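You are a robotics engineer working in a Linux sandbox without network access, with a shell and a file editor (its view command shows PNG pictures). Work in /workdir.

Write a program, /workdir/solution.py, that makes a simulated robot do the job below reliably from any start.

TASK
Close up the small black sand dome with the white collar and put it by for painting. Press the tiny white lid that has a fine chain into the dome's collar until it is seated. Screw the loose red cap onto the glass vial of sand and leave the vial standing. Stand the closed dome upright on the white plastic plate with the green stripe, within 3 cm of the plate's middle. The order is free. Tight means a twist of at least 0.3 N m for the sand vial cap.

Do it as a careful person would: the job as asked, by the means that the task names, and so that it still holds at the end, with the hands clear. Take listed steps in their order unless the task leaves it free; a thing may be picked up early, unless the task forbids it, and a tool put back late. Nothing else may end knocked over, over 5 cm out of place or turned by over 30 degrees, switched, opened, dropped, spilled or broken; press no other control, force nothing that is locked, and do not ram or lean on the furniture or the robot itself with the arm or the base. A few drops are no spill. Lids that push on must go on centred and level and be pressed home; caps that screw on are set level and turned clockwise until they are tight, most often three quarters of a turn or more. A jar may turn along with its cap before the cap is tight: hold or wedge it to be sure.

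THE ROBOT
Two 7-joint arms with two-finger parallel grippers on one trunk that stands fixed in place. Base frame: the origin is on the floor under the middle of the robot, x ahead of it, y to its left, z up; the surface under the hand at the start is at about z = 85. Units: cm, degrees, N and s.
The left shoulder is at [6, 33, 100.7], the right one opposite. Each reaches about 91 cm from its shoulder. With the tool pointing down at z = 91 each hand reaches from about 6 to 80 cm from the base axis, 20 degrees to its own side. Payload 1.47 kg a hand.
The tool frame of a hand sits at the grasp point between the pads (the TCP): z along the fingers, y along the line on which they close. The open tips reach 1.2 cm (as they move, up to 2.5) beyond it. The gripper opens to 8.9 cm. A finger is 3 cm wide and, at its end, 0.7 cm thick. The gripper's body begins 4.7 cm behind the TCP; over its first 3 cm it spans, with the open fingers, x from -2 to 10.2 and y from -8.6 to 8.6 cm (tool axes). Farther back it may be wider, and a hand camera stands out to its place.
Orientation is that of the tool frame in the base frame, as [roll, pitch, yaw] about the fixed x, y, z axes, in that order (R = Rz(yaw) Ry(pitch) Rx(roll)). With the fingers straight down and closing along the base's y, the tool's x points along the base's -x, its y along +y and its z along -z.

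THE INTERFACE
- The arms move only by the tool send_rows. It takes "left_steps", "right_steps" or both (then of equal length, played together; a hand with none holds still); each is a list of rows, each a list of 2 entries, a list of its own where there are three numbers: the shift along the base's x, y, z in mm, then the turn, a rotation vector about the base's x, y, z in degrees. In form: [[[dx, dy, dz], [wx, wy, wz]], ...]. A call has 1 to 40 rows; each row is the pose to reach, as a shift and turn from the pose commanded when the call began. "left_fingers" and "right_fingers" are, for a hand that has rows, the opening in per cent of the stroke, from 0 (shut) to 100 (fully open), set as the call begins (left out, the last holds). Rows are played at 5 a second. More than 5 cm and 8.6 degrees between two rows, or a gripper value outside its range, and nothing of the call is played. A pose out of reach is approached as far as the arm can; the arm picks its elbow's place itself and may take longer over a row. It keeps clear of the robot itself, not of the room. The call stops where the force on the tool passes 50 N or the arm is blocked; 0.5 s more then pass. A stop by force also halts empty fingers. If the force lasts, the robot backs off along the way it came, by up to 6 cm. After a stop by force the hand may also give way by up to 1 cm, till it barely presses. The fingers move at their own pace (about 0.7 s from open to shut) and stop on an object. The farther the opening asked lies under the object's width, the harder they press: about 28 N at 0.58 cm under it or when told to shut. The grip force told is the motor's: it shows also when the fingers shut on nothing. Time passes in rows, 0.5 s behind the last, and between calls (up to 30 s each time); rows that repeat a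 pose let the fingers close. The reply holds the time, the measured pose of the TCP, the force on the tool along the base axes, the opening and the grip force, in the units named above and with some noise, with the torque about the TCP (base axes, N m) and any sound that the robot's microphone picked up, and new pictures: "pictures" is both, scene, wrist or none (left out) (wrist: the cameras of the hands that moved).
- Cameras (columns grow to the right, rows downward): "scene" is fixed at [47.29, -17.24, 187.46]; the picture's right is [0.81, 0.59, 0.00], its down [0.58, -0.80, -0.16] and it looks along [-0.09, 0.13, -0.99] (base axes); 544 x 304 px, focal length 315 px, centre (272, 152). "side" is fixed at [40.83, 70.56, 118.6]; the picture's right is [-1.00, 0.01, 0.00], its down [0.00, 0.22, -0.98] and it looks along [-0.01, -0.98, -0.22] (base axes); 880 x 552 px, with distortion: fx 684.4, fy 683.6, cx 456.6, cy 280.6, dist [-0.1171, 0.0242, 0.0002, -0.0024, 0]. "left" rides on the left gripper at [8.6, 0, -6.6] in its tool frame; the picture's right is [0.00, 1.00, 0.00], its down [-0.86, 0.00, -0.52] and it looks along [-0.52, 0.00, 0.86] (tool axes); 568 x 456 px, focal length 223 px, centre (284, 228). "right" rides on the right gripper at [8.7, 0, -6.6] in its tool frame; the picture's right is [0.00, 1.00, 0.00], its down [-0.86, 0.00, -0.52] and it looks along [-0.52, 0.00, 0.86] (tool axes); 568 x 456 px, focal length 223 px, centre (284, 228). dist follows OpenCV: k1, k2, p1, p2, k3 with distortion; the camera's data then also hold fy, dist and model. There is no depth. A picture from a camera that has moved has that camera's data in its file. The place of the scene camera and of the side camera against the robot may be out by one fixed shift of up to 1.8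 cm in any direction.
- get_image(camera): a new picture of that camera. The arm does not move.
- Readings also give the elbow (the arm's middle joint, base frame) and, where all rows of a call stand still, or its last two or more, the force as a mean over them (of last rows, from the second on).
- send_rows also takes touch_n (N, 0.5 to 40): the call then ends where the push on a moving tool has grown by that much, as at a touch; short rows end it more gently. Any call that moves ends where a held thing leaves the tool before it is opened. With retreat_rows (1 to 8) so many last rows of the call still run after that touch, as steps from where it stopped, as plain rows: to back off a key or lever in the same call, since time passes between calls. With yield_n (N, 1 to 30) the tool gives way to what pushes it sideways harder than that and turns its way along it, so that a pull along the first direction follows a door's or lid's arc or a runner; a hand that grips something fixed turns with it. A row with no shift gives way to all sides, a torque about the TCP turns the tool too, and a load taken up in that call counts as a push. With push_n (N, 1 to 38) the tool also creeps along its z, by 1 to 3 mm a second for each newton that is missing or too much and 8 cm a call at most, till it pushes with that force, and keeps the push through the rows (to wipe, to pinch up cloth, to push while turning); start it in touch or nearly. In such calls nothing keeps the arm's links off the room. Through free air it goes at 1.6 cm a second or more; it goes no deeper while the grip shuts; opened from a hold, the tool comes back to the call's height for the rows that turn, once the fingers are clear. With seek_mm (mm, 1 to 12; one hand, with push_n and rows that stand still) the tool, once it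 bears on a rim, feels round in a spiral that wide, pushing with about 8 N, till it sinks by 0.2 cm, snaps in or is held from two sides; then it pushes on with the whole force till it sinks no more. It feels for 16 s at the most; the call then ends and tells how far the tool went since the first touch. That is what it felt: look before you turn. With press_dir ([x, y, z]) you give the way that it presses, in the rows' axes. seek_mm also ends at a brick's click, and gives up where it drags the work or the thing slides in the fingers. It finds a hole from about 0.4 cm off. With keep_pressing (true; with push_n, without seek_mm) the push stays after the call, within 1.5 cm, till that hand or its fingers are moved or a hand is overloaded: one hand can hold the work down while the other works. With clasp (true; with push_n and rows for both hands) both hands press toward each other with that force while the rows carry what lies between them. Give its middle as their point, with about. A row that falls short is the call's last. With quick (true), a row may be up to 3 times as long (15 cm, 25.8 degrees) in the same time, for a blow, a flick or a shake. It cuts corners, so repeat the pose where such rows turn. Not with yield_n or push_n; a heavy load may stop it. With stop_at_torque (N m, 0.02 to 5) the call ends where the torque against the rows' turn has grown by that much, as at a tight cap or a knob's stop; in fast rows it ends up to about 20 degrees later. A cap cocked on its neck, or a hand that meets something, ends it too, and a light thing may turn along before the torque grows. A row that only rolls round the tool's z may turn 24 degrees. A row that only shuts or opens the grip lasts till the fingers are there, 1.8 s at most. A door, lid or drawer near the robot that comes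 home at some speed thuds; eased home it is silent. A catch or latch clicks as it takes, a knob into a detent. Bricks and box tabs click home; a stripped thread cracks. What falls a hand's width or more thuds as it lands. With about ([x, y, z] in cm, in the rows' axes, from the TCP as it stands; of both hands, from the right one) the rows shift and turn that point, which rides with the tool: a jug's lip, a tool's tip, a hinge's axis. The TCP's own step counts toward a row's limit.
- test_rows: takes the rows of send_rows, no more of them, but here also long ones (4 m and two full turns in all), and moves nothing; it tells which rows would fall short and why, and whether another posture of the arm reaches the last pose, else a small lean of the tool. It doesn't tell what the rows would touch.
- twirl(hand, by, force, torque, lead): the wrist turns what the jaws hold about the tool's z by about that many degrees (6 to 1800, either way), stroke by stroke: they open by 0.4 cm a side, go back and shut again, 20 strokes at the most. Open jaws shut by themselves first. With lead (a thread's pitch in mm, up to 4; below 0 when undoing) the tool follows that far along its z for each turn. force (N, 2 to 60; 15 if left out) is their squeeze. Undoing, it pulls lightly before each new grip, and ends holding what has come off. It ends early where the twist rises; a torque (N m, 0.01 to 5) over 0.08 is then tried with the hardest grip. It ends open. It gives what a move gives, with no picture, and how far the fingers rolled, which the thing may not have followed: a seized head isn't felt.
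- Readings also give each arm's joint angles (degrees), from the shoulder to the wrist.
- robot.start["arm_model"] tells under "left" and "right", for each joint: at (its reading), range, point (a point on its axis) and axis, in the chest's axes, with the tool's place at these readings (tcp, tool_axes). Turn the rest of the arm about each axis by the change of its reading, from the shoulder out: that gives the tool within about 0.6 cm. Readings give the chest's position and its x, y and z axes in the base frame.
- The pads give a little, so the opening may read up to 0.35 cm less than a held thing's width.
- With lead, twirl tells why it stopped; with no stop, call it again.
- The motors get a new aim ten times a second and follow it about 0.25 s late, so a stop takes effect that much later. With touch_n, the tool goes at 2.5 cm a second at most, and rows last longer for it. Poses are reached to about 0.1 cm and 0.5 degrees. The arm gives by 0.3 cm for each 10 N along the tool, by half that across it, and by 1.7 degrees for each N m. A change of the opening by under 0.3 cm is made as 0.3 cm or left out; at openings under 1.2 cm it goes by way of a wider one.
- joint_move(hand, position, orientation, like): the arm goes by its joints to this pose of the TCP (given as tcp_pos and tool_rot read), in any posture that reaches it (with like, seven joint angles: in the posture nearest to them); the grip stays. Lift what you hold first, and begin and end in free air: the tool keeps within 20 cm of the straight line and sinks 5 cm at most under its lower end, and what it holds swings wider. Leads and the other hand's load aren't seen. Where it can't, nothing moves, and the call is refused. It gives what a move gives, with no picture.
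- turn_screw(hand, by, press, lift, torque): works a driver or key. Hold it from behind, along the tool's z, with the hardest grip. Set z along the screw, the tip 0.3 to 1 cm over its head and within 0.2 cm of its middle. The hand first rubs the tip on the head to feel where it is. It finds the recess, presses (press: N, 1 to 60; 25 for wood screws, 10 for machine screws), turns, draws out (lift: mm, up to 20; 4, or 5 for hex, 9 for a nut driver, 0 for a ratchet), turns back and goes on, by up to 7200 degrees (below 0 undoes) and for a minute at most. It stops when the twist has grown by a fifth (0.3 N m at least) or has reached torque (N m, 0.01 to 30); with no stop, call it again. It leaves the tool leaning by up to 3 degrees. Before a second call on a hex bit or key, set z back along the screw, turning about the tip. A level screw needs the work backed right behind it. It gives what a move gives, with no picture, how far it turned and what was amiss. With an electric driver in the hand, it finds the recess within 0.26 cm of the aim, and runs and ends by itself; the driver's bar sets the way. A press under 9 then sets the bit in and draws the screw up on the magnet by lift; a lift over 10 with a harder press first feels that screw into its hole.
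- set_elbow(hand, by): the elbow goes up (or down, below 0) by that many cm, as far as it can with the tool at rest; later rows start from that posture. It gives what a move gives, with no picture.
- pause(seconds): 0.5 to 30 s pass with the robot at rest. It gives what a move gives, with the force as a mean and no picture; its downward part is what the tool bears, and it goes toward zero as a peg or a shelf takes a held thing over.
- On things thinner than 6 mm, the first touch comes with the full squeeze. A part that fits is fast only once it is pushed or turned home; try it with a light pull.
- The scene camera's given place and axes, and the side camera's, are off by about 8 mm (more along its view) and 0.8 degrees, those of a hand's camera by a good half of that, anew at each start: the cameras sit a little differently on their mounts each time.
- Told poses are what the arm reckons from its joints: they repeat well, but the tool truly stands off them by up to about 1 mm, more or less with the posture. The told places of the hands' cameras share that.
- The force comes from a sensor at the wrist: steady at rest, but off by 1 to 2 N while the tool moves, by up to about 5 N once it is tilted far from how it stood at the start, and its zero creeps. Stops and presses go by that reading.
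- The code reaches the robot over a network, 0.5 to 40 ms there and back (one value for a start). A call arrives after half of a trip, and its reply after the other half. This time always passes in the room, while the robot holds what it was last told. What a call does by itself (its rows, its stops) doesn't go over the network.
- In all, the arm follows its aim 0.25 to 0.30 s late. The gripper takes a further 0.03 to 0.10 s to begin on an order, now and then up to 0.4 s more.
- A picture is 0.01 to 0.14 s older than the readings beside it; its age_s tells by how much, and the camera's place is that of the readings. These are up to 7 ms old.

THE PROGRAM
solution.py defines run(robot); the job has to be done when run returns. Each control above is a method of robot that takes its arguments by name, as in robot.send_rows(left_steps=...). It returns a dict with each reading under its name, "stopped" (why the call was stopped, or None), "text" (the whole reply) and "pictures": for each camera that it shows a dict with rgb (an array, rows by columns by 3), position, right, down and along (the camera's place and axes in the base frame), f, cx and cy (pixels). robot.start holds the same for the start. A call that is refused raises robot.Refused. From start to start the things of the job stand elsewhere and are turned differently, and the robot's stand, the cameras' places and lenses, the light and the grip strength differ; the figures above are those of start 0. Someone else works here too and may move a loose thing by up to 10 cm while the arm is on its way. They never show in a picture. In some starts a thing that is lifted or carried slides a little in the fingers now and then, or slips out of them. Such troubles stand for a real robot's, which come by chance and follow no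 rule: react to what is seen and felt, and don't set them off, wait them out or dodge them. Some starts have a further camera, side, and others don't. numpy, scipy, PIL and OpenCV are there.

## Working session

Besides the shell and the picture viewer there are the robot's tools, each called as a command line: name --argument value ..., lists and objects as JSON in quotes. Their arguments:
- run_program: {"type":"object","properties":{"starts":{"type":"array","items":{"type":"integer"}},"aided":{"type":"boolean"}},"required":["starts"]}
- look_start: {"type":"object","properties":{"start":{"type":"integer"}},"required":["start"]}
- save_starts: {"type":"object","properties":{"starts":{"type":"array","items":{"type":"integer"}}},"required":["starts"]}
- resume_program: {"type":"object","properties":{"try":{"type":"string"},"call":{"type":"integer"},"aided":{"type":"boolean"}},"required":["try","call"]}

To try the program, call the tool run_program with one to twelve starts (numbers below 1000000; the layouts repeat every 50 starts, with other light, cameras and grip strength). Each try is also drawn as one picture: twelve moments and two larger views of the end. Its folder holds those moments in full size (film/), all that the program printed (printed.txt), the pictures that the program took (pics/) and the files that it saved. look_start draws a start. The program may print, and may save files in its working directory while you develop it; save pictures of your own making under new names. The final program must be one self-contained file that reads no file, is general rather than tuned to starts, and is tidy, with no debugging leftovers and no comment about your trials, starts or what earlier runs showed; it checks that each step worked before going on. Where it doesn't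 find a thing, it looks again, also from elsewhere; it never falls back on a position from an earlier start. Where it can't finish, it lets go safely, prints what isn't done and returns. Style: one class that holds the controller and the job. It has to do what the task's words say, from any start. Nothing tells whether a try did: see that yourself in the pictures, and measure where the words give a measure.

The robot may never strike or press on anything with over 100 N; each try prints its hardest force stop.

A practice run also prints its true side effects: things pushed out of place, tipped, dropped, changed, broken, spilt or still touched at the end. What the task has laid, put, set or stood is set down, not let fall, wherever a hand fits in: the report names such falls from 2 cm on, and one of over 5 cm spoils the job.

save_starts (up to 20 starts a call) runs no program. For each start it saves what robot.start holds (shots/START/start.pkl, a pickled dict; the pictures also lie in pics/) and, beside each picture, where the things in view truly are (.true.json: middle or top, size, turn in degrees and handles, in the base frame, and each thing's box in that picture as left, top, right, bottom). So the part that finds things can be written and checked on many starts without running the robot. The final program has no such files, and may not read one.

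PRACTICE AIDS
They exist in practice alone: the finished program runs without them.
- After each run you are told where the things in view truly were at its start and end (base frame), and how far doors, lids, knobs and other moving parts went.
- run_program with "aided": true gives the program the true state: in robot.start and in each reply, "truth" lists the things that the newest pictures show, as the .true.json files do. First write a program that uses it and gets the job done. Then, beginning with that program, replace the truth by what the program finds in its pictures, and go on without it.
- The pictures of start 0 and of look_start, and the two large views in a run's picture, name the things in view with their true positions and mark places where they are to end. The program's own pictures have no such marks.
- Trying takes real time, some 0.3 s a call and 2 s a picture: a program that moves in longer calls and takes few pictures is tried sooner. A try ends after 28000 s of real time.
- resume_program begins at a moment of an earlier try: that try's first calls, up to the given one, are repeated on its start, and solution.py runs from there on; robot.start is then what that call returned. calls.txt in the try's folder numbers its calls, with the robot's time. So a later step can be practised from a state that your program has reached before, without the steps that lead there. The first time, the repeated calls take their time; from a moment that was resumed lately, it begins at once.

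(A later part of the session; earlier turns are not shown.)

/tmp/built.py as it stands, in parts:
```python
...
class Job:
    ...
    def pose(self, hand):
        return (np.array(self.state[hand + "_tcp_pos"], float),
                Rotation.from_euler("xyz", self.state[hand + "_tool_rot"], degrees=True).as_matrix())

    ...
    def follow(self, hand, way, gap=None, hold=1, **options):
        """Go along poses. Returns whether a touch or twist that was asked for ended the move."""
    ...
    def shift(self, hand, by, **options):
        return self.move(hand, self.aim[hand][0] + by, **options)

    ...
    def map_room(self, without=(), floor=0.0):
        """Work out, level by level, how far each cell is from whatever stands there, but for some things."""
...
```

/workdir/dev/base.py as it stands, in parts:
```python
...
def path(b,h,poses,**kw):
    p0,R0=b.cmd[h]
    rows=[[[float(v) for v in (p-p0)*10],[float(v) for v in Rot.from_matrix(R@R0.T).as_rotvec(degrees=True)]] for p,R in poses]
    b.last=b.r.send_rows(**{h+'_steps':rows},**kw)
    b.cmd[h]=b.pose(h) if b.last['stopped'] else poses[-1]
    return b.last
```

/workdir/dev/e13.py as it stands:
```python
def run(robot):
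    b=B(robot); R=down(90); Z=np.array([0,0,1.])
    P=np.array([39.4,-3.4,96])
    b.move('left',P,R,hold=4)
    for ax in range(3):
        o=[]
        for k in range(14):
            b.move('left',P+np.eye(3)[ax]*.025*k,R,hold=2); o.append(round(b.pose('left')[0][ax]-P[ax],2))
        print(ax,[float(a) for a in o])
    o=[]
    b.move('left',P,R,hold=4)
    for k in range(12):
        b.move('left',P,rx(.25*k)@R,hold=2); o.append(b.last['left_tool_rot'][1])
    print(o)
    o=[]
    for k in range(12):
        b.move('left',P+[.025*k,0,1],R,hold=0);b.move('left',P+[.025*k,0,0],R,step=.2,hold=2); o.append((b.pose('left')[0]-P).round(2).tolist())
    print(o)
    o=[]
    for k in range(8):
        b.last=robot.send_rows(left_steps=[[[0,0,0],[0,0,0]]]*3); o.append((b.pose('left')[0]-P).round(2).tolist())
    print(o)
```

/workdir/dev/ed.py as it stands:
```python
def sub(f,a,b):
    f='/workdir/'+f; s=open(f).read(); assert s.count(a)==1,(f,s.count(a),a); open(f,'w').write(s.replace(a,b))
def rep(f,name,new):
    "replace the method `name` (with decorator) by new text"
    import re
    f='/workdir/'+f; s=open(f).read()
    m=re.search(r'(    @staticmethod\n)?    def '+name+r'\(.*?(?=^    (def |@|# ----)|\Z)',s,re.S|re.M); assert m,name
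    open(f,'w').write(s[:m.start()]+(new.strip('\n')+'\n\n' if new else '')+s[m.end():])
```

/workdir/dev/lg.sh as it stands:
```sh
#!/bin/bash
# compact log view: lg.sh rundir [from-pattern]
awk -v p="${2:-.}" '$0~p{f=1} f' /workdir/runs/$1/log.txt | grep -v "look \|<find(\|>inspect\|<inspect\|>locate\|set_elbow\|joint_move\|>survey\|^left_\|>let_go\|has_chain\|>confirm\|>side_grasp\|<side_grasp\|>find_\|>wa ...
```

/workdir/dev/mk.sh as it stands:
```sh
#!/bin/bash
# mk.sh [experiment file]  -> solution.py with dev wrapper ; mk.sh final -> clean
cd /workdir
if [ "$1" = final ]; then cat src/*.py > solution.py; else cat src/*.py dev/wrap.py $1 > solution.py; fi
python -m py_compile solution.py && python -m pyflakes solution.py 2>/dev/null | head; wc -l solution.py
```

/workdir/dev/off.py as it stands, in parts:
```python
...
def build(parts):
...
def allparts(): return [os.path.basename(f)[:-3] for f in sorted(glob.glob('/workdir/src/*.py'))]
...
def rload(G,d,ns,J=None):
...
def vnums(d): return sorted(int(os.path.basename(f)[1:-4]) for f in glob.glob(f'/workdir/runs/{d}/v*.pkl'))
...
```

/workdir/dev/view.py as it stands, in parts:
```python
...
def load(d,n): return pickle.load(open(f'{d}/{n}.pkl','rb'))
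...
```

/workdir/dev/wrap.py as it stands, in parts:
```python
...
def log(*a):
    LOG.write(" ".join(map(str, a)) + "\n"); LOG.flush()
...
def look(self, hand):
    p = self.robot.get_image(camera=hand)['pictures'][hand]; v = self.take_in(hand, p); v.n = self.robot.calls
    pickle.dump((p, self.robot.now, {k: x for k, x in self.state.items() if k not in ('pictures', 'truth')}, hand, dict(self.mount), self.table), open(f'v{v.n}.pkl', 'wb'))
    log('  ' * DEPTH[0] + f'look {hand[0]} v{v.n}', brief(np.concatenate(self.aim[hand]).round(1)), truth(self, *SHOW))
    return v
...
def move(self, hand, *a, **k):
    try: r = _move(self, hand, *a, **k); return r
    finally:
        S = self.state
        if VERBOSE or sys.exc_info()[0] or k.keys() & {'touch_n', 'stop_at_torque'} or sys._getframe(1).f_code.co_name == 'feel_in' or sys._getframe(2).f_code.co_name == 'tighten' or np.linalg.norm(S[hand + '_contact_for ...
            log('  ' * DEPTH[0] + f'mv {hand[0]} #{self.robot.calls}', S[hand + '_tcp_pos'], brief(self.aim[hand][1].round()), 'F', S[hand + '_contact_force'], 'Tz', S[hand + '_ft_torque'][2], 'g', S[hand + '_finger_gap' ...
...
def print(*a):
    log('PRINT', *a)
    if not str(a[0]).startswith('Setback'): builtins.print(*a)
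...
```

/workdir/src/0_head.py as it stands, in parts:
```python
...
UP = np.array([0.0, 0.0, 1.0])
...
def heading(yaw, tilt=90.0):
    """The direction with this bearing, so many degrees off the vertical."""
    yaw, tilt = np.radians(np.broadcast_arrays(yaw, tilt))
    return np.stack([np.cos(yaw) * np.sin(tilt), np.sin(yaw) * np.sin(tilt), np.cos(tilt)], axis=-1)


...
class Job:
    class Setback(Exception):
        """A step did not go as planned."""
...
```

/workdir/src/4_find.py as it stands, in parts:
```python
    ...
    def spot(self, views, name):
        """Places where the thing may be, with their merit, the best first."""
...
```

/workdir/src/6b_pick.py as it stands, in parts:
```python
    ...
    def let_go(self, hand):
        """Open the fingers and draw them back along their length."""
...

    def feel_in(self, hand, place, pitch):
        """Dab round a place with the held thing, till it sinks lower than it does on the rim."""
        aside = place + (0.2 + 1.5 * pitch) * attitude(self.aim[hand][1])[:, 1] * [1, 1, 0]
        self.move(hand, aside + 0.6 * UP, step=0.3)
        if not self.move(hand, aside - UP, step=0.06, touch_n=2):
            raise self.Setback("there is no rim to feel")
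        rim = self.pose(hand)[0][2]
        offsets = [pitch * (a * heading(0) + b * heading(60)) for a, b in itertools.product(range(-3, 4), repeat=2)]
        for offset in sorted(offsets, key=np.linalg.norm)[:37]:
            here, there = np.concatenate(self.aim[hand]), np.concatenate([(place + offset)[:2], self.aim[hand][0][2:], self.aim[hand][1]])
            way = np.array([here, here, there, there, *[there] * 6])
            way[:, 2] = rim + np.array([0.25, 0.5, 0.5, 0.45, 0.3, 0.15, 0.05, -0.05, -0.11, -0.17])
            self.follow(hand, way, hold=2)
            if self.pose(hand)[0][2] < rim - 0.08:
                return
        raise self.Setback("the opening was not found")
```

```bash
cd /workdir; ls -la --time-style=full-iso runs/039_start*/log.txt runs/039_start*/v2.pkl | awk '{print $7,$9}'; dev/lg.sh 039_start17 '>close_dome' 120 | awk '/>put_dome_by/{exit} 1' | sed 's/Tz [-0-9.]* //' | head -70; grep -n "PRINT\|^>[cp]\|HEARD" runs/039_start11/log.txt | cut -c1-110 | uniq -f1 | head -80
```

```text
10:40:02.498138424 runs/039_start11/log.txt
09:52:46.830049523 runs/039_start17/log.txt
09:53:32.418036449 runs/039_start3/log.txt
>close_dome() #117 t=277
 <locate = [44.66 6.96 89.44]
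 <shows([44.66 6.96 89.44],white) = False
 <locate = [58.03 7.05 84.91]
 >take(left,lid) #138 t=310
 <locate = [73.47 16.41 86.22 89.96 76. ]
 >pick(left,lid,[73.47 16.41 86.22 89.96 76. ]) #146 t=328
 <choose(left,1.96,grasps) = ([73.13 17.55 88.02],[107. -62. 0.],13.99)
 mv l #148 [73.18, 17.52, 88.38] [107. -62. 0.] F [-0.6, -0.8, -2.0] g 1.96 0.1 
 mv l #149 [73.19, 17.51, 87.92] [106. -62. -0.] F [-0.3, -1.2, -1.2] g 1.96 0.1 stop 
 >thread_lid([44.66 6.96 89.44]) #152 t=352
 <choose(right,0,<88>) = ([34.84 3.53 93.15],[-195 0 -55],0.00)
 <choose(right,0,<24>) = ([40.97 -2.77 93.15],[-145 0 -55],0.00)
 climb ([44.72 7.19 89.17],0.57)
 climb ([44.54 7.16 89.16],0.58)
 climb ([44.69 6.81 89.3],0.69)
 <find_bar = ([44.6 6.65 91.41],[0.9 0.31 -0.3 ],0.41)
 >tug([45. 8.66 93.95],[44.66 6.96 89.44]) #162 t=390
 climb ([44.78 7.25 89.13],0.43)
 climb ([44.77 7.27 89.12],0.51)
 climb ([44.75 7.18 89.19],0.55)
 climb ([44.77 7.26 89.12],0.54)
 climb ([44.77 7.38 89.05],0.52)
 climb ([44.78 7.39 89.03],0.50)
 climb ([44.77 7.24 89.13],0.51)
 climb ([44.76 7.2 89.17],0.50)
 climb ([44.78 7.39 89.04],0.50)
 climb ([44.75 7.17 89.18],0.51)
 <tug = False
 climb ([44.72 7.22 89.16],0.57)
 climb ([44.55 7.19 89.1],0.57)
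 climb ([44.68 6.86 89.33],0.73)
 <find_bar = ([44.63 6.77 91.34],[0.79 0.47 -0.4 ],0.41)
 >tug([45.03 8.84 93.84],[44.66 6.96 89.44]) #189 t=431
 climb ([44.45 7.35 88.95],0.52)
 climb ([44.47 7.33 88.98],0.55)
 climb ([44.53 7.25 89.07],0.58)
 climb ([44.65 7.02 89.41],0.63)
 <tug = True
 >stand_lid((<v201>,<v199>,<v202>),[44.66 6.96 89.44]) #202 t=445
 climb ([44.53 7. 89.48],0.40)
 climb ([44.74 7.24 91.38 403.56 -1.3 ],0.47)
 mv l #204 [44.77, 8.97, 91.84] [280. 13. -18.] F [1.1, 1.1, 0.6] g 1.44 15.7 stop 
<close_dome = False
>close_dome() #206 t=453
 <locate = [44.52 7.08 89.5]
 <shows([44.52 7.08 89.5 ],white) = True
 <lid_on_dome = [44.36 7.38 90.18 133.16 0. ]
 >seat_lid([44.52 7.08 89.5 ],[44.36 7.38 90.18 133.16 0. ]) #216 t=473
 >pick(left,lid,[44.36 7.38 90.18 133.16 0. ]) #216 t=473
 <choose(left,1.96,grasps) = ([44.36 7.38 92.31],[146. -0. 0.],0.00)
 mv l #218 [44.35, 7.4, 92.71] [146. -0. 0.] F [0.8, 0.3, 0.2] g 2.0 0.1 
 mv l #219 [44.35, 7.41, 92.28] [146. -0. 0.] F [1.2, 0.3, -0.1] g 2.0 0.1 
 >feel_in(left,[44.5 7.09 92.28],0.10) #222 t=490
 mv l #224 [44.29, 6.85, 92.64] [146. 0. -0.] F [0.9, 0.3, 0.2] g 1.4 18.0 stop 
 mv l #225 [44.55, 7.12, 92.52] [146. 0. -0.] F [0.9, -0.1, 0.3] g 1.4 18.3 
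 HEARD snap
 mv l #231 [44.91, 6.92, 92.48] [146. -1. -0.] F [1.0, 0.4, 1.5] g 0.0 17.0 stop 
 mv l #233 [44.59, 7.02, 92.47] [146. -1. -0.] F [0.4, 0.1, 0.6] g 0.0 18.2 stop 
<close_dome = False
>close_dome() #234 t=517
 <locate = [44.5 6.92 89.45]
 <shows([44.5 6.92 89.45],white) = True
<close_dome = True
26:>cap_vial() #26 t=64
132:PRINT Setback: the cap does not get tight
136:>cap_vial() #141 t=347
172:PRINT Setback: the fingers missed the vial
176:>cap_vial() #174 t=418
237:PRINT Setback: the cap does not get tight
241:>cap_vial() #243 t=588
301:PRINT Setback: the cap does not get tight
305:>cap_vial() #312 t=776
338:PRINT Setback: the fingers missed the vial
342:>cap_vial() #338 t=836
400:PRINT Setback: the cap does not get tight
404:>cap_vial() #404 t=1005
464:PRINT Setback: the cap does not get tight
468:>cap_vial() #473 t=1184
500:PRINT Setback: the fingers missed the vial
504:>cap_vial() #498 t=1242
563:PRINT Setback: the cap does not get tight
567:>cap_vial() #565 t=1409
599:PRINT Setback: the fingers missed the vial
603:>cap_vial() #590 t=1468
661:PRINT Setback: the cap does not get tight
665:>cap_vial() #656 t=1634
697:PRINT Setback: the fingers missed the vial
701:>close_dome() #681 t=1693
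775:>close_dome() #736 t=1830
803:>close_dome() #767 t=1898
824:PRINT Setback: the fingers missed the lid
828:>close_dome() #783 t=1936
847:      HEARD snap
859:PRINT Setback: stopped in row 3 (left hand): the held thing left the tool; the commanded pose is now the m
863:>close_dome() #800 t=1975
884:PRINT Setback: the fingers missed the lid
888:>close_dome() #817 t=2012
906:      HEARD pop
918:PRINT Setback: stopped in row 3 (left hand): the held thing left the tool; the commanded pose is now the m
931:PRINT Setback: stopped in row 2 (left hand): the held thing left the tool; the commanded pose is now the m
934:      HEARD snap
936:>close_dome() #835 t=2053
958:PRINT Setback: the fingers missed the lid
962:>close_dome() #852 t=2092
983:PRINT Setback: the fingers missed the lid
987:>close_dome() #869 t=2129
1009:PRINT Setback: the fingers missed the lid
1013:>close_dome() #886 t=2167
1034:PRINT Setback: the fingers missed the lid
1038:>close_dome() #902 t=2204
1059:PRINT Setback: the fingers missed the lid
1063:>put_dome_by() #918 t=2242
1112:>put_dome_by() #958 t=2319
1142:PRINT Not done: the vial's cap is not tight; the dome is not closed.ls: cannot access 'runs/039_start*/v2.pkl': No such file or directory
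```

```bash
cd /workdir; sed -n '26,240p' runs/039_start11/log.txt | grep -v "look \|<find(\|>inspect\|<inspect\|>locate\|set_elbow\|joint_move\|>let_go\|climb\|>confirm\|side_grasp" | sed 's/  */ /g; s/\[ /[/g' | cut -c1-125 | awk '/g 3.8/&&/mv r/{next} 1' | head -75; grep -h "mv r.* g 2\.[89]" runs/039_start3/log.txt | tail -14 | sed 's/  */ /g' | cut -c1-110
```

```text
>cap_vial() #26 t=64
 <locate = [47.52 -8.15 84.87 0. 0. ] (1.1s)
 <shows([47.52 -8.15 91.97],red) = False (0.0s)
 <locate = [45.68 1.97 89.32 0. 0. ] (1.8s)
 <choose(left,4.50,<19>) = ([47.28 -6.63 88.48],[98.89 -75. 0. ],168.83) (0.0s)
 >take(right,cap) #49 t=138
 <locate = [50.96 -22.97 85.61 0. 0. ] (1.0s)
 >pick(right,cap,[50.96 -22.97 85.61 0. 0. ]) #58 t=160
 <choose(right,4.06,grasps) = ([50.96 -22.97 87.66],[-167. -0. 0.],0.00) (0.1s)
 mv r #60 [50.97, -23.01, 88.1] [-167. -0. 0.] F [0.1, 0.0, 0.0] Tz 0.01 g 4.03 0.1 
 mv r #61 [50.95, -22.98, 87.63] [-167. -0. 0.] F [0.0, -0.1, 0.2] Tz 0.0 g 4.03 0.0 
 <pick = <v> (0.6s)
 <take = <v> (1.6s)
 >hold_vial([47.52 -8.15 84.87 0. 0. ],[47.28 -6.63 88.48],[98.89 -75. 0. ]) #64 t=177
 mv l #67 [47.26, -6.63, 88.52] [99. -75. 0.] F [-0.7, -0.3, 0.3] Tz 0.1 g 4.54 0.0 
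 >set_cap([47.52 -8.15 84.87 0. 0. ],[-260.11 0. 0. ]) #69 t=189
 >feel_in(right,[47.52 -8.14 93.99],0.20) #70 t=193
 mv r #72 [47.03, -8.19, 94.24] [-260. -0. 0.] F [-0.1, 0.2, 0.7] Tz 0.01 g 2.88 15.8 stop 
 mv r #73 [47.55, -8.14, 94.22] [-260. -0. 0.] F [-0.2, 0.2, 3.3] Tz -0.01 g 2.88 16.1 
 mv r #74 [47.43, -8.0, 94.11] [-260. -0. 0.] F [-0.1, -0.1, -0.1] Tz 0.01 g 2.88 16.5 
 mv r #75 [47.47, -7.98, 93.78] [-260. -0. 0.] F [0.1, 0.1, 1.0] Tz -0.01 g 2.88 16.5 stop 
 >examine_cap([47.52 -8.15 84.87 0. 0. ],(-299.11,-260.11,-221.11)) #77 t=209
 <examine_cap = [47.44 -8. 91.66 96.68 -2.51] (0.4s)
 >tighten([47.44 -8. 91.66 96.68 -2.51],-221.11,-299.11) #83 t=214
 mv r #87 [47.44, -8.01, 93.68] [-299. 0. 0.] F [2.4, 0.4, 2.7] Tz 0.01 g 2.92 28.0 
 mv r #91 [47.39, -8.01, 93.57] [-299. 0. 0.] F [2.8, 0.7, -0.1] Tz 0.02 g 2.92 28.2 
 mv r #95 [47.48, -8.02, 93.44] [-299. 0. 0.] F [1.2, 0.3, 0.1] Tz 0.01 g 2.92 28.2 
 mv r #99 [47.44, -8.04, 93.46] [-299. 0. 0.] F [1.9, -1.7, 3.0] Tz 0.09 g 2.92 27.5 
 mv r #103 [47.47, -8.1, 93.39] [-299. 0. 0.] F [3.5, -1.2, 2.3] Tz 0.09 g 2.92 28.0 
 STOP 107 stopped in row 15 (right hand): the torque grew by the amount asked; the commanded pose is now the measured one
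 mv r #107 [47.48, -8.07, 93.26] [-276. -0. -0.] F [0.9, -0.3, 0.7] Tz 0.0 g 2.92 28.3 stop 
 mv r #108 [47.47, -8.07, 93.26] [-278. -0. -0.] F [0.5, -0.1, 0.4] Tz 0.09 g 2.92 28.1 
 mv r #109 [47.48, -8.07, 93.26] [-279. -0. -0.] F [0.8, 0.0, 0.1] Tz 0.07 g 2.92 27.7 
 mv r #110 [47.5, -8.07, 93.27] [-280. -0. -0.] F [0.6, -0.2, 0.0] Tz 0.08 g 2.92 27.7 
 mv r #111 [47.53, -8.1, 93.27] [-282. -0. -0.] F [0.6, -0.2, 0.3] Tz 0.06 g 2.92 27.9 
 mv r #112 [47.53, -8.1, 93.27] [-283. -0. -0.] F [0.3, -0.1, 0.2] Tz 0.07 g 2.92 28.2 
 mv r #113 [47.53, -8.1, 93.26] [-284. -0. -0.] F [0.2, 0.0, 0.2] Tz 0.07 g 2.92 27.5 
 mv r #114 [47.55, -8.12, 93.28] [-286. -0. -0.] F [0.5, -0.2, 0.1] Tz 0.06 g 2.92 28.0 
 mv r #115 [47.55, -8.06, 93.29] [-287. -0. -0.] F [1.0, -1.6, 0.1] Tz 0.07 g 2.92 28.2 
 mv r #116 [47.57, -8.09, 93.29] [-289. -0. -0.] F [0.9, -0.4, 0.1] Tz 0.02 g 2.92 27.9 
 mv r #117 [47.51, -8.13, 93.3] [-290. -0. -0.] F [1.8, -0.1, 0.1] Tz 0.05 g 2.92 28.3 
 mv r #118 [47.56, -8.08, 93.3] [-291. -0. -0.] F [1.9, -1.2, 0.1] Tz 0.02 g 2.92 27.8 
 mv r #119 [47.52, -8.14, 93.31] [-293. -0. -0.] F [1.8, 0.0, 0.2] Tz 0.01 g 2.92 28.0 
 mv r #120 [47.56, -8.12, 93.31] [-294. -0. -0.] F [1.6, -0.3, 0.1] Tz 0.05 g 2.92 28.3 
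 mv r #121 [47.54, -8.09, 93.31] [-296. -0. -0.] F [2.5, -1.3, 0.1] Tz 0.06 g 2.92 28.2 
 mv r #122 [47.58, -8.13, 93.31] [-297. -0. -0.] F [1.9, -1.0, 0.2] Tz 0.07 g 2.92 28.5 
 mv r #123 [47.52, -8.12, 93.31] [-298. -0. -0.] F [2.7, -1.3, 0.0] Tz 0.1 g 2.92 28.0 
 mv r #124 [47.57, -8.12, 93.31] [-300. -0. -0.] F [2.0, -0.5, 0.0] Tz 0.1 g 2.92 27.1 
 mv r #125 [47.57, -8.11, 93.31] [-301. -0. -0.] F [2.6, -1.3, 0.0] Tz 0.08 g 2.92 28.0 
 mv r #126 [47.54, -8.15, 93.31] [-303. -0. -0.] F [3.0, -1.3, 0.0] Tz 0.11 g 2.92 27.8 
 mv r #127 [47.59, -8.11, 93.31] [-304. -0. -0.] F [2.8, -1.3, 0.0] Tz 0.08 g 2.92 28.4 
 mv r #131 [47.52, -8.06, 93.21] [-299. 0. 0.] F [2.2, -1.3, 2.9] Tz 0.1 g 2.92 27.7 
 mv r #135 [47.49, -7.99, 93.11] [-299. 0. 0.] F [0.0, 0.0, 2.8] Tz 0.08 g 2.88 27.7 
 !tighten Setback('the cap does not get tight') #137
 !cap_vial Setback('the cap does not get tight') #137
PRINT Setback: the cap does not get tight
>recover() #137 t=339
>cap_vial() #141 t=347
 <locate = [47.33 -8.27 84.78 0. 0. ] (1.1s)
 <shows([47.33 -8.27 91.88],red) = True (0.0s)
 <locate = [46.65 -3.58 89.3 0. 0. ] (2.0s)
 <choose(left,4.50,<19>) = ([47.09 -6.74 88.39],[98.9 -75. 0. ],90.06) (0.0s)
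 >hold_vial([47.33 -8.27 84.78 0. 0. ],[47.09 -6.74 88.39],[98.9 -75. 0. ]) #165 t=396
 mv l #169 [47.07, -6.74, 88.32] [99. -75. 0.] F [-0.5, 0.1, 0.2] Tz 0.06 g 4.54 0.1 
 !hold_vial Setback('the fingers missed the vial') #171
 !cap_vial Setback('the fingers missed the vial') #171
PRINT Setback: the fingers missed the vial
>recover() #171 t=413
>cap_vial() #174 t=418
 <locate = [47.26 -8.29 84.81 0. 0. ] (1.0s)
 <shows([47.26 -8.29 91.91],red) = True (0.0s)
 <locate = [46.61 -3.82 89.32 0. 0. ] (1.2s)
 <choose(left,4.50,<19>) = ([47.02 -6.77 88.43],[98.92 -75. 0. ],108.83) (0.0s)
 >hold_vial([47.26 -8.29 84.81 0. 0. ],[47.02 -6.77 88.43],[98.92 -75. 0. ]) #191 t=448
 mv l #194 [47.05, -6.81, 88.45] [99. -75. 0.] F [-0.6, 0.0, 0.0] Tz 0.07 g 4.54 0.0 
 mv r #131 [38.39, 4.31, 93.49] [-281. 0. 0.] F [0.1, 0.2, -1.0] Tz 0.03 g 2.89 28.0 
 mv r #135 [38.41, 4.31, 93.44] [-281. 0. 0.] F [-0.6, -1.1, -1.0] Tz 0.02 g 2.89 28.3 
 mv r #139 [38.39, 4.32, 93.42] [-276. -0. -0.] F [0.3, 0.4, -0.9] Tz -0.15 g 2.89 27.9 stop 
 mv r #140 [38.36, 4.33, 93.42] [-277. -0. -0.] F [0.1, -0.4, -0.8] Tz 0.08 g 2.89 27.9 
 mv r #141 [38.36, 4.33, 93.42] [-279. -0. -0.] F [-0.1, -0.5, -0.8] Tz 0.23 g 2.89 28.3 
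 mv r #142 [38.36, 4.33, 93.42] [-280. -0. -0.] F [0.1, -0.5, -0.7] Tz 0.26 g 2.89 28.0 
 mv r #143 [38.34, 4.32, 93.4] [-281. -0. -0.] F [0.1, -0.7, -0.9] Tz 0.28 g 2.89 27.4 
 mv r #144 [38.34, 4.32, 93.4] [-283. -0. -0.] F [-0.3, -0.4, -0.9] Tz 0.3 g 2.89 28.2 
 mv r #145 [38.34, 4.32, 93.4] [-284. -0. -0.] F [0.0, -0.5, -0.8] Tz 0.33 g 2.89 28.0 
 mv r #146 [38.34, 4.32, 93.4] [-286. -0. -0.] F [-0.3, -0.5, -0.6] Tz 0.37 g 2.89 27.4 
 mv r #150 [38.34, 4.29, 93.32] [-231. -0. 0.] F [-0.6, -0.5, -0.6] Tz -0.29 g 2.85 28.0 stop 
 mv r #151 [38.31, 4.31, 93.32] [-233. -0. 0.] F [-0.5, -0.2, -0.6] Tz -0.02 g 2.85 28.1 
 mv r #152 [38.3, 4.32, 93.32] [-234. -0. 0.] F [-0.5, -0.3, -0.8] Tz 0.2 g 2.85 27.7 
 mv r #153 [38.32, 4.33, 93.32] [-236. -0. 0.] F [-0.9, -0.6, -0.7] Tz 0.45 g 2.85 27.7 
```

```bash
cd /workdir/dev; cat > t.py <<'EOF'
from off import *
G=build(allparts()); d='039_start11'
ns=[n for n in vnums(d) if 64<=n<=145]
J,V=rload(G,d,ns)
for v in V: print(v.n,v.hand,v.S['left_finger_gap'],v.S['left_finger_force'],v.S['left_contact_force'],{k[-4:]:(t['centre'],t.get('tilt')) for k,t in v.T.items() if k in('sand dome','sand vial')})
EOF
python t.py | cut -c1-150;  sed -n '701,935p' ../runs/039_start11/log.txt | grep -v "look \|<find(\|>inspect\|<inspect\|>locate\|set_elbow\|joint_move\|>let_go\|climb\|>confirm\|side_grasp\|watch\|>find_\|>lid_on\|^left_\|choose\|<pick\|<take\|shows\|!close\|!seat" | sed 's/  */ /g; s/\[ /[/g;s/Tz [-0-9.]* //;s/ ([0-9.]*s)$//' | cut -c1-115
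```

```text
66 left 4.54 0.0 [-0.4, -0.3, 0.3] {'dome': ([45.7, 2.0, 87.2], 0), 'vial': ([47.6, -8.1, 88.3], 0)}
79 right 3.1 27.2 [-0.4, -0.6, 0.6] {'dome': ([46.8, -3.6, 87.2], 0), 'vial': ([47.5, -8.1, 88.3], 0)}
81 right 3.1 27.1 [-0.5, -0.3, 0.5] {'dome': ([46.8, -3.6, 87.2], 0), 'vial': ([47.5, -8.1, 88.3], 0)}
83 right 3.1 27.5 [-0.7, -0.3, 0.8] {'dome': ([46.8, -3.6, 87.2], 0), 'vial': ([47.5, -8.1, 88.3], 0)}
145 left 8.89 0.0 [-0.1, 0.4, 0.2] {'dome': ([46.7, -3.5, 87.2], 0), 'vial': ([47.4, -8.2, 88.3], 0)}
>close_dome() #681 t=1693
 <locate = [46.32 -4.75 89.33 0. 0. ]
 <locate = [46.95 -9.17 84.79 0. 0. ]
 >take(left,lid) #695 t=1721
 <has_chain((<v697>,<v699>,<v701>,<v704>),[68.39 16.42 86.03 94.08 76. ]) = True
 <locate = [68.39 16.42 86.03 94.08 76. ]
 >pick(left,lid,[68.39 16.42 86.03 94.08 76. ]) #704 t=1743
 mv l #707 [68.14, 17.6, 88.23] [104. -62. 0.] F [-0.6, 0.5, 0.9] g 1.94 0.1 
 mv l #708 [68.17, 17.65, 87.86] [104. -62. 0.] F [-0.8, 0.3, 1.2] g 1.94 0.1 stop 
 >thread_lid([46.32 -4.75 89.33]) #711 t=1770
 <find_bar = ([46.27 -5.13 91.32],[0.89 -0.38 -0.25],0.28)
 >tug([46.43 -2.86 93.97],[46.32 -4.75 89.33]) #721 t=1808
 <tug = True
 >stand_lid((<v729>,<v731>,<v732>),[46.32 -4.75 89.33]) #732 t=1820
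 mv l #734 [46.44, -2.93, 91.78] [280. 9. -12.] F [-0.2, 0.5, 1.5] g 1.4 16.2 stop 
<close_dome = False
>close_dome() #736 t=1830
 <locate = [46.9 -4.75 89.34 0. 0. ]
 <lid_on_dome = [46.68 -4.41 90.05 112.79 0. ]
 >seat_lid([46.9 -4.75 89.34],[46.68 -4.41 90.05 112.79 0. ]) #745 t=1846
 >pick(left,lid,[46.68 -4.41 90.05 112.79 0. ]) #745 t=1846
 mv l #747 [46.65, -4.41, 92.55] [137. -0. 0.] F [-0.2, 0.2, 1.2] g 1.91 0.1 
 mv l #748 [46.67, -4.42, 92.12] [137. -0. 0.] F [0.0, 0.5, 1.0] g 1.91 0.1 
 >feel_in(left,[46.92 -4.75 92.11],0.10) #751 t=1864
 mv l #753 [46.69, -5.04, 92.54] [137. 0. 0.] F [0.0, 0.4, 1.7] g 1.44 16.7 stop 
 mv l #754 [46.86, -4.71, 92.37] [137. 0. 0.] F [0.0, 0.5, 1.0] g 1.44 17.0 
 mv l #760 [47.27, -4.93, 93.06] [137. -1. 0.] F [-0.1, 0.8, 2.7] g 0.0 21.9 stop 
 mv l #762 [46.94, -4.82, 93.03] [137. -1. 0.] F [-0.1, 0.6, 1.3] g 0.0 22.2 stop 
 mv l #764 [47.37, -5.15, 92.77] [137. -3. -0.] F [-0.2, 0.9, 3.8] g 0.0 21.2 stop 
 mv l #766 [46.91, -4.73, 92.78] [137. -3. -0.] F [0.2, 0.5, 1.3] g 0.0 21.1 stop 
<close_dome = False
>close_dome() #767 t=1898
 <locate = [46.59 -5.23 89.4 0. 0. ]
 <lid_on_dome = [46.65 -5.22 89.87 -26.68 0. ]
 >seat_lid([46.59 -5.23 89.4 ],[46.65 -5.22 89.87 -26.68 0. ]) #775 t=1914
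 >pick(left,lid,[46.65 -5.22 89.87 -26.68 0. ]) #775 t=1914
 mv l #778 [46.71, -5.25, 92.34] [122. -0. 0.] F [-0.1, 0.3, 1.1] g 1.94 0.0 
 mv l #779 [46.7, -5.3, 92.01] [122. -0. 0.] F [-0.3, 0.4, 0.7] g 1.94 0.2 
 !pick Setback('the fingers missed the lid') #780
PRINT Setback: the fingers missed the lid
>recover() #780 t=1930
>close_dome() #783 t=1936
 <locate = [46.45 -5.29 89.41 0. 0. ]
 <lid_on_dome = [46.49 -5.27 89.86 119.75 0. ]
 >seat_lid([46.45 -5.29 89.41],[46.49 -5.27 89.86 119.75 0. ]) #792 t=1952
 >pick(left,lid,[46.49 -5.27 89.86 119.75 0. ]) #792 t=1952
 mv l #795 [46.43, -5.18, 92.33] [116. -0. 0.] F [-0.2, 0.7, 0.9] g 1.94 0.0 
 mv l #796 [46.45, -5.2, 91.89] [116. -0. 0.] F [-0.1, 0.4, 0.7] g 1.94 0.1 
 HEARD snap
 STOP 797 stopped in row 3 (left hand): the held thing left the tool; the commanded pose is now the measured one
 mv l #797 [46.45, -5.21, 91.89] [116. 0. 0.] F [0.0, 0.4, 1.1] g 1.15 0.2 stop [25 20 21 100 -8 61 -15] [46.5 -5.3
 !pick Setback('stopped in row 3 (left hand): the held thing left the tool; the commanded pose is now the measured 
PRINT Setback: stopped in row 3 (left hand): the held thing left the tool; the commanded pose is now the measured o
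>recover() #797 t=1969
>close_dome() #800 t=1975
 <locate = [46.41 -5.34 89.29 0. 0. ]
 <lid_on_dome = [46.55 -5.51 89.5 315.42 24. ]
 >seat_lid([46.41 -5.34 89.29],[46.55 -5.51 89.5 315.42 24. ]) #808 t=1990
 >pick(left,lid,[46.55 -5.51 89.5 315.42 24. ]) #808 t=1990
 mv l #811 [46.66, -6.2, 91.88] [98. 19. 0.] F [-0.1, 0.5, 0.9] g 1.91 0.0 
 mv l #812 [46.67, -6.21, 91.67] [98. 19. 0.] F [0.3, 0.7, 1.3] g 1.91 0.1 stop 
 !pick Setback('the fingers missed the lid') #814
PRINT Setback: the fingers missed the lid
>recover() #814 t=2007
>close_dome() #817 t=2012
 <locate = [46.48 -5.28 89.31 0. 0. ]
 <lid_on_dome = [46.52 -5.35 89.63 369.36 0. ]
 >seat_lid([46.48 -5.28 89.31],[46.52 -5.35 89.63 369.36 0. ]) #825 t=2027
 >pick(left,lid,[46.52 -5.35 89.63 369.36 0. ]) #825 t=2027
 mv l #828 [46.55, -5.31, 92.08] [110. -0. 0.] F [0.2, 0.5, 1.1] g 1.94 0.0 
 mv l #829 [46.58, -5.3, 91.7] [110. -0. -0.] F [-0.4, 0.7, 1.0] g 1.94 0.0 stop 
 HEARD pop
 STOP 831 stopped in row 3 (left hand): the held thing left the tool; the commanded pose is now the measured one
 mv l #831 [46.59, -5.37, 91.83] [110. -0. -0.] F [0.3, -0.4, 3.6] g 1.33 16.9 stop [14 22 35 100 -14 61 -17] [46.6
le
 !pick Setback('stopped in row 3 (left hand): the held thing left the tool; the commanded pose is now the measured 
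PRINT Setback: stopped in row 3 (left hand): the held thing left the tool; the commanded pose is now the measured o
>recover() #831 t=2046
 STOP 832 stopped in row 2 (left hand): the held thing left the tool; the commanded pose is now the measured one
 mv r #832 [32.02, -39.98, 112.93] [-90. -0. 0.] F [1.0, 0.3, 0.0] g 4.39 0.0 stop [-13 -38 -1 123 -1 95 -104] [32.
 !let_go Setback('stopped in row 2 (left hand): the held thing left the tool; the commanded pose is now the measure
 !recover Setback('stopped in row 2 (left hand): the held thing left the tool; the commanded pose is now the measur
PRINT Setback: stopped in row 2 (left hand): the held thing left the tool; the commanded pose is now the measured o
>recover() #832 t=2046
 HEARD snap
```

```bash
cd /workdir; grep -A12 ">feel_in(left" runs/039_start3/log.txt | grep -v look | sed 's/  */ /g' | cut -c1-110; sed -n '218,226p' runs/039_start17/calls.txt | tr '\n' ';'; cat >> dev/wrap.py <<'EOF'
def restore(J, d):
    vars(J).update({k: v for k, v in pickle.load(open(f'/workdir/runs/{d}/state.pkl', 'rb')).items() if k != 'aim'}); J.map_room()
def zf(J, h='left'):
    S = J.state; return f"{np.array(S[h + '_tcp_pos'])} F{np.array(S.get(h + '_mean force', S[h + '_contact_force']))} g{S[h + '_finger_gap']}"
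EOF
cat > /tmp/x.py <<'EOF'
SHOW=('lid','dome')
def main(J):
    restore(J,'039_start17'); J.aim['left']=(J.aim['left'][0],np.array([146.,0,0]))
    place=np.array([44.5,7.09,92.28]); J.look('left'); log(zf(J))
    for b in (236,146,56):
        a=place+.35*heading(b)
        J.move('left',a+.6*UP,step=.3,hold=3); log('B',b,zf(J))
        for z in (.4,.2,0,-.17):
            J.move('left',a+z*UP,step=.1,hold=4); log(z,zf(J))
        J.shift('left',.7*UP)
        J.move('left',a+.6*UP,step=.3); log(J.move('left',a-UP,step=.06,touch_n=2),J.state['text'][:0])
        J.shift('left',.5*UP)
    J.look('left')
EOF
dev/mk.sh /tmp/x.py
```

```text
 >feel_in(left,[53. 8.77 92.18],0.10) #244 t=563
 mv l #246 [52.78, 8.44, 92.48] [152. 0. 0.] F [0.3, 0.4, 1.1] Tz 0.0 g 1.44 16.9 stop 
 mv l #247 [53.05, 8.73, 92.3] [152. 0. 0.] F [-0.3, 0.2, 0.3] Tz 0.0 g 1.44 16.5 
 >let_go(left) #248 t=571
 HEARD snap
 mv l #253 [53.19, 8.52, 92.42] [152. -0. 0.] F [-0.5, 0.7, 2.7] Tz 0.01 g 0.0 21.5 stop 
 mv l #255 [53.04, 8.71, 92.43] [152. -0. 0.] F [-0.2, 0.4, 1.3] Tz 0.01 g 0.0 22.4 stop 
<close_dome = False (3.8s)
>close_dome() #256 t=590
 >locate(left,dome) #256 t=590
 >inspect(left,dome,[52.99 8.77 89.38 0. 0. ]) #256 t=590
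218 484.0 s send_rows;219 485.7 s send_rows;220 487.6 s send_rows;221 489.1 s send_rows;222 490.0 s send_rows;223 491.2 s send_rows;224 493.2 s send_rows;225 496.2 s send_rows;226 497.1 s send_rows;1272 solution.py
```

resume_program --try "039_start17" --call 222 --aided true

```text
start 17: the program ran to its end; ended at 533 s after 29 calls; force stops 0; side effects: sand dome/cap is still touched; picture: runs/040_start17/film.png
truly, at the start (base frame, cm): sand dome middle [44.7, 7.1, 87.2], turned -101.0 degrees; sand vial middle [58.1, 7.2, 88.3], turned 52.0 degrees; styrene plate middle [43.6, -17.9, 85.2], turned 31.0 degrees; sand vial cap middle [56.0, -23.0, 85.5], turned -90.0 degrees; pin vice middle [61.7, -15.3, 85.4], turned 84.0 degrees; needle file middle [61.7, 33.5, 85.1], turned -86.0 degrees; fine paint brush middle [65.0, -27.3, 85.3], turned 82.0 degrees; ruled memo pad middle [69.7, 13.5, 85.2], turned -128.0 degrees; red marking pen middle [68.7, 22.6, 85.3], turned 136.0 degrees; lid chain toggle middle [71.9, 15.5, 85.6], turned to -9.2 degrees (shut 0.0, open 110.0); steam dome middle [74.4, 10.6, 89.4], turned -124.0 degrees; chained dome lid middle [73.6, 16.3, 86.0], turned 19.0 degrees; engine black jar lid middle [75.0, -18.0, 88.8], turned -90.0 degrees; small parts bag middle [72.4, 21.4, 85.2]; soft dusting brush middle [69.5, -29.0, 85.5], turned 96.0 degrees; silicone lid mould middle [68.0, 35.0, 86.6], turned -90.0 degrees
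truly, at the end (base frame, cm): sand dome middle [44.5, 7.2, 87.2], turned -102.0 degrees; sand vial middle [58.1, 7.1, 88.3], turned 51.0 degrees; styrene plate middle [43.6, -17.9, 85.2], turned 31.0 degrees; chained dome lid middle [44.6, 7.4, 90.3], turned -113.0 degrees; lid chain toggle middle [44.5, 7.3, 87.3], turned to -0.3 degrees (shut 0.0, open 110.0); sand vial cap middle [58.1, 7.1, 91.4], turned -51.0 degrees; ruled memo pad middle [69.7, 13.5, 85.2], turned -128.0 degrees; red marking pen middle [68.7, 22.6, 85.3], turned 136.0 degrees; pin vice middle [61.7, -15.3, 85.4], turned 84.0 degrees; steam dome middle [74.4, 10.6, 89.4], turned -124.0 degrees; needle file middle [61.7, 33.5, 85.1], turned -86.0 degrees; small parts bag middle [72.4, 21.4, 85.2]; glue cap middle [77.2, 18.7, 92.0], turned -78.0 degrees; glue bottle middle [77.2, 18.7, 89.1], turned -78.0 degrees; cement brush cap middle [80.6, 13.7, 88.3], turned -94.0 degrees; silicone lid mould middle [68.0, 35.0, 86.6], turned -90.0 degrees
truly, parts that move: lid chain toggle turns from 0 (shut) to 110 (open) degrees: -9.2 at the start, -44.6 to 17.9 on the way, -0.3 at the end; smokebox door turns from 0 (shut) to 100 (open) degrees: 0 at the start, 0 to 0 on the way, 0 at the end; locomotive bell turns from 0 (shut) to 50 (open) degrees: 0 at the start, 0 to 0 on the way, 0 at the end; leading wheels turns from 0 (shut) to 360 (open) degrees: -0 at the start, -0 to -0 on the way, -0 at the end; parts box lid turns from 0 (shut) to 105 (open) degrees: -0 at the start, -0 to -0 on the way, -0 at the end
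```

```bash
cd /workdir; cat runs/040_start17/log.txt | sed 's/  */ /g' | cut -c1-130
```

```text
look l v1 [ 44.3 7.4 92.9 146. 0. 0. ] [dome [44.6, 7.2, 87.2] tilt=0] [lid [44.3, 7.4, 90.5] tilt=0]
[44.34 7.41 92.94] F[ 1. 0.7 -0.1] g1.4
B 236 [44.37 6.84 92.86] F[ 1.11 0.32 -0.08] g1.4
0.4 [44.38 6.83 92.65] F[0.97 0.41 0.07] g1.4
0.2 [44.33 6.85 92.6 ] F[ 1.19 -0.02 2.42] g1.4
0 [44.41 6.82 92.58] F[0.16 1. 5.75] g1.4
mv l #6 [44.41, 6.82, 92.58] [146. 0. 0.] F [0.0, 1.1, 8.7] Tz 0.02 g 1.4 17.5 
-0.17 [44.41 6.82 92.58] F[0.03 1.15 8.63] g1.4
mv l #9 [44.36, 6.86, 92.57] [146. 0. -0.] F [0.6, 0.1, 0.5] Tz 0.02 g 1.4 18.1 stop 
True 
B 146 [44.16 7.21 92.88] F[0.97 0.43 0.03] g1.4
0.4 [44.18 7.23 92.69] F[ 0.8 0.19 -0.01] g1.4
0.2 [44.2 7.21 92.59] F[0.65 0.5 2.24] g1.4
0 [44.19 7.21 92.58] F[0.75 0.7 5.4 ] g1.4
mv l #15 [44.23, 7.19, 92.58] [146. 0. -0.] F [-0.2, 1.5, 9.0] Tz 0.01 g 1.4 17.8 
-0.17 [44.23 7.19 92.58] F[-0.58 1.44 8.72] g1.4
mv l #18 [44.19, 7.22, 92.59] [146. 0. -0.] F [0.6, 0.0, 0.1] Tz 0.02 g 1.4 18.3 stop 
True 
B 56 [44.65 7.42 92.9 ] F[ 0.7 0.08 -0.05] g1.4
0.4 [44.68 7.41 92.69] F[0.88 0.22 0.2 ] g1.4
0.2 [44.67 7.41 92.49] F[0.86 0.13 0.09] g1.4
0 [44.67 7.41 92.29] F[0.86 0.31 0.21] g1.4
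-0.17 [44.71 7.39 92.29] F[-0.06 0.8 3.76] g1.4
mv l #27 [44.7, 7.41, 92.31] [146. 0. -0.] F [0.7, -0.1, 0.6] Tz 0.02 g 1.4 17.8 stop 
True 
look l v29 [ 44.7 7.4 92.8 145.7 0.3 -0.2] [dome [44.5, 7.2, 87.2] tilt=0] [lid [44.6, 7.4, 90.3] tilt=0]
```

```bash
cd /workdir; cat > /tmp/e.py <<'EOF'
import sys; sys.path.insert(0,'/workdir/dev')
from ed import *
rep('src/6b_pick.py','feel_in','''
    def feel_in(self, hand, place, pitch):
        """Dab round a place with the held thing, till it sinks lower than it does on the rim."""
        def hop(spot, heights):
            here = np.concatenate(self.aim[hand])
            way = np.tile(here, (len(heights), 1))
            way[2:, :2], way[:, 2] = spot[:2], heights
            return way

        rim = np.inf
        for bearing in (60, 180, 300):
            aside = place + (0.2 + 1.5 * pitch) * heading(bearing)
            self.follow(hand, hop(aside, place[2] + np.array([0.7, 0.8, 0.8, 0.6])))
            if not self.move(hand, aside - UP, step=0.06, touch_n=2):
                raise self.Setback("there is no rim to feel")
            rim = min(rim, self.pose(hand)[0][2])
        offsets = [pitch * (a * heading(0) + b * heading(60)) for a, b in itertools.product(range(-3, 4), repeat=2)]
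        for offset in sorted(offsets, key=np.linalg.norm)[:37]:
            self.follow(hand, hop(place + offset, rim + np.array([0.4, 0.6, 0.6, 0.5, 0.3, 0.15, 0.05, -0.05, -0.11, -0.17])), hold=2)
            if self.pose(hand)[0][2] < rim - 0.08:
                return
        raise self.Setback("the opening was not found")
''')
EOF
python /tmp/e.py; cat > /tmp/x.py <<'EOF'
SHOW=('lid','dome')
def main(J):
    restore(J,'039_start17'); J.aim['left']=(J.aim['left'][0],np.array([146.,0,0]))
    place=np.array([44.5,7.09,92.28]); J.feel_in('left',place,.1)
    J.shift('left',-.13*UP,hold=3); log(zf(J)); J.look('left')
    J.let_go('left'); J.look('left')
    c=np.array([44.52,7.1,89.4]); a=np.array([146.,0,0])
    J.move('left',c+4*UP,a,gap=0,hold=4)
    J.move('left',c+2*UP,step=.08,touch_n=2); z=J.pose('left')[0][2]
    for dz in (.3,.6,.9,1.2,1.5,1.8,2.1):
        try: J.move('left',np.r_[c[:2],z-dz],a,step=.1,hold=3)
        except J.Setback: pass
        log(dz,zf(J),J.state['left_tool_rot'])
    J.move('left',c+4*UP,a); J.look('left')
    J.move('left',c+2*UP,step=.08,touch_n=2); J.move('left',c+4*UP,a)
    J.move('left',c,step=.1,touch_n=22); log(J.state['text'][:300].replace('\n',' ')); J.move('left',c+4*UP,a); J.look('left')
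EOF
dev/mk.sh /tmp/x.py
```

```text
1280 solution.py
```

resume_program --try "039_start17" --call 222 --aided true

```text
start 17: the program ran to its end; ended at 560 s after 34 calls; force stops 1, the hardest at 51 N; side effects: none; picture: runs/041_start17/film.png
truly, at the start (base frame, cm): sand dome middle [44.7, 7.1, 87.2], turned -101.0 degrees; sand vial middle [58.1, 7.2, 88.3], turned 52.0 degrees; styrene plate middle [43.6, -17.9, 85.2], turned 31.0 degrees; sand vial cap middle [56.0, -23.0, 85.5], turned -90.0 degrees; pin vice middle [61.7, -15.3, 85.4], turned 84.0 degrees; needle file middle [61.7, 33.5, 85.1], turned -86.0 degrees; fine paint brush middle [65.0, -27.3, 85.3], turned 82.0 degrees; ruled memo pad middle [69.7, 13.5, 85.2], turned -128.0 degrees; red marking pen middle [68.7, 22.6, 85.3], turned 136.0 degrees; lid chain toggle middle [71.9, 15.5, 85.6], turned to -9.2 degrees (shut 0.0, open 110.0); steam dome middle [74.4, 10.6, 89.4], turned -124.0 degrees; chained dome lid middle [73.6, 16.3, 86.0], turned 19.0 degrees; engine black jar lid middle [75.0, -18.0, 88.8], turned -90.0 degrees; small parts bag middle [72.4, 21.4, 85.2]; soft dusting brush middle [69.5, -29.0, 85.5], turned 96.0 degrees; silicone lid mould middle [68.0, 35.0, 86.6], turned -90.0 degrees
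truly, at the end (base frame, cm): sand dome middle [45.0, 6.8, 87.2], turned -101.0 degrees; sand vial middle [58.1, 7.1, 88.3], turned 51.0 degrees; styrene plate middle [43.6, -17.9, 85.2], turned 31.0 degrees; chained dome lid middle [45.0, 6.7, 89.2], turned -114.0 degrees; sand vial cap middle [58.1, 7.1, 91.4], turned -51.0 degrees; ruled memo pad middle [69.7, 13.5, 85.2], turned -128.0 degrees; pin vice middle [61.7, -15.3, 85.4], turned 84.0 degrees; red marking pen middle [68.7, 22.6, 85.3], turned 136.0 degrees; steam dome middle [74.4, 10.6, 89.4], turned -124.0 degrees; needle file middle [61.7, 33.5, 85.1], turned -86.0 degrees; small parts bag middle [72.4, 21.4, 85.2]; glue cap middle [77.2, 18.7, 92.0], turned -78.0 degrees; glue bottle middle [77.2, 18.7, 89.1], turned -78.0 degrees; cement brush cap middle [80.6, 13.7, 88.3], turned -94.0 degrees; silicone lid mould middle [68.0, 35.0, 86.6], turned -90.0 degrees; cement bottle middle [80.6, 13.7, 86.9], turned -94.0 degrees
truly, parts that move: lid chain toggle turns from 0 (shut) to 110 (open) degrees: -9.2 at the start, -9.2 to -9.2 on the way, -9.2 at the end
```

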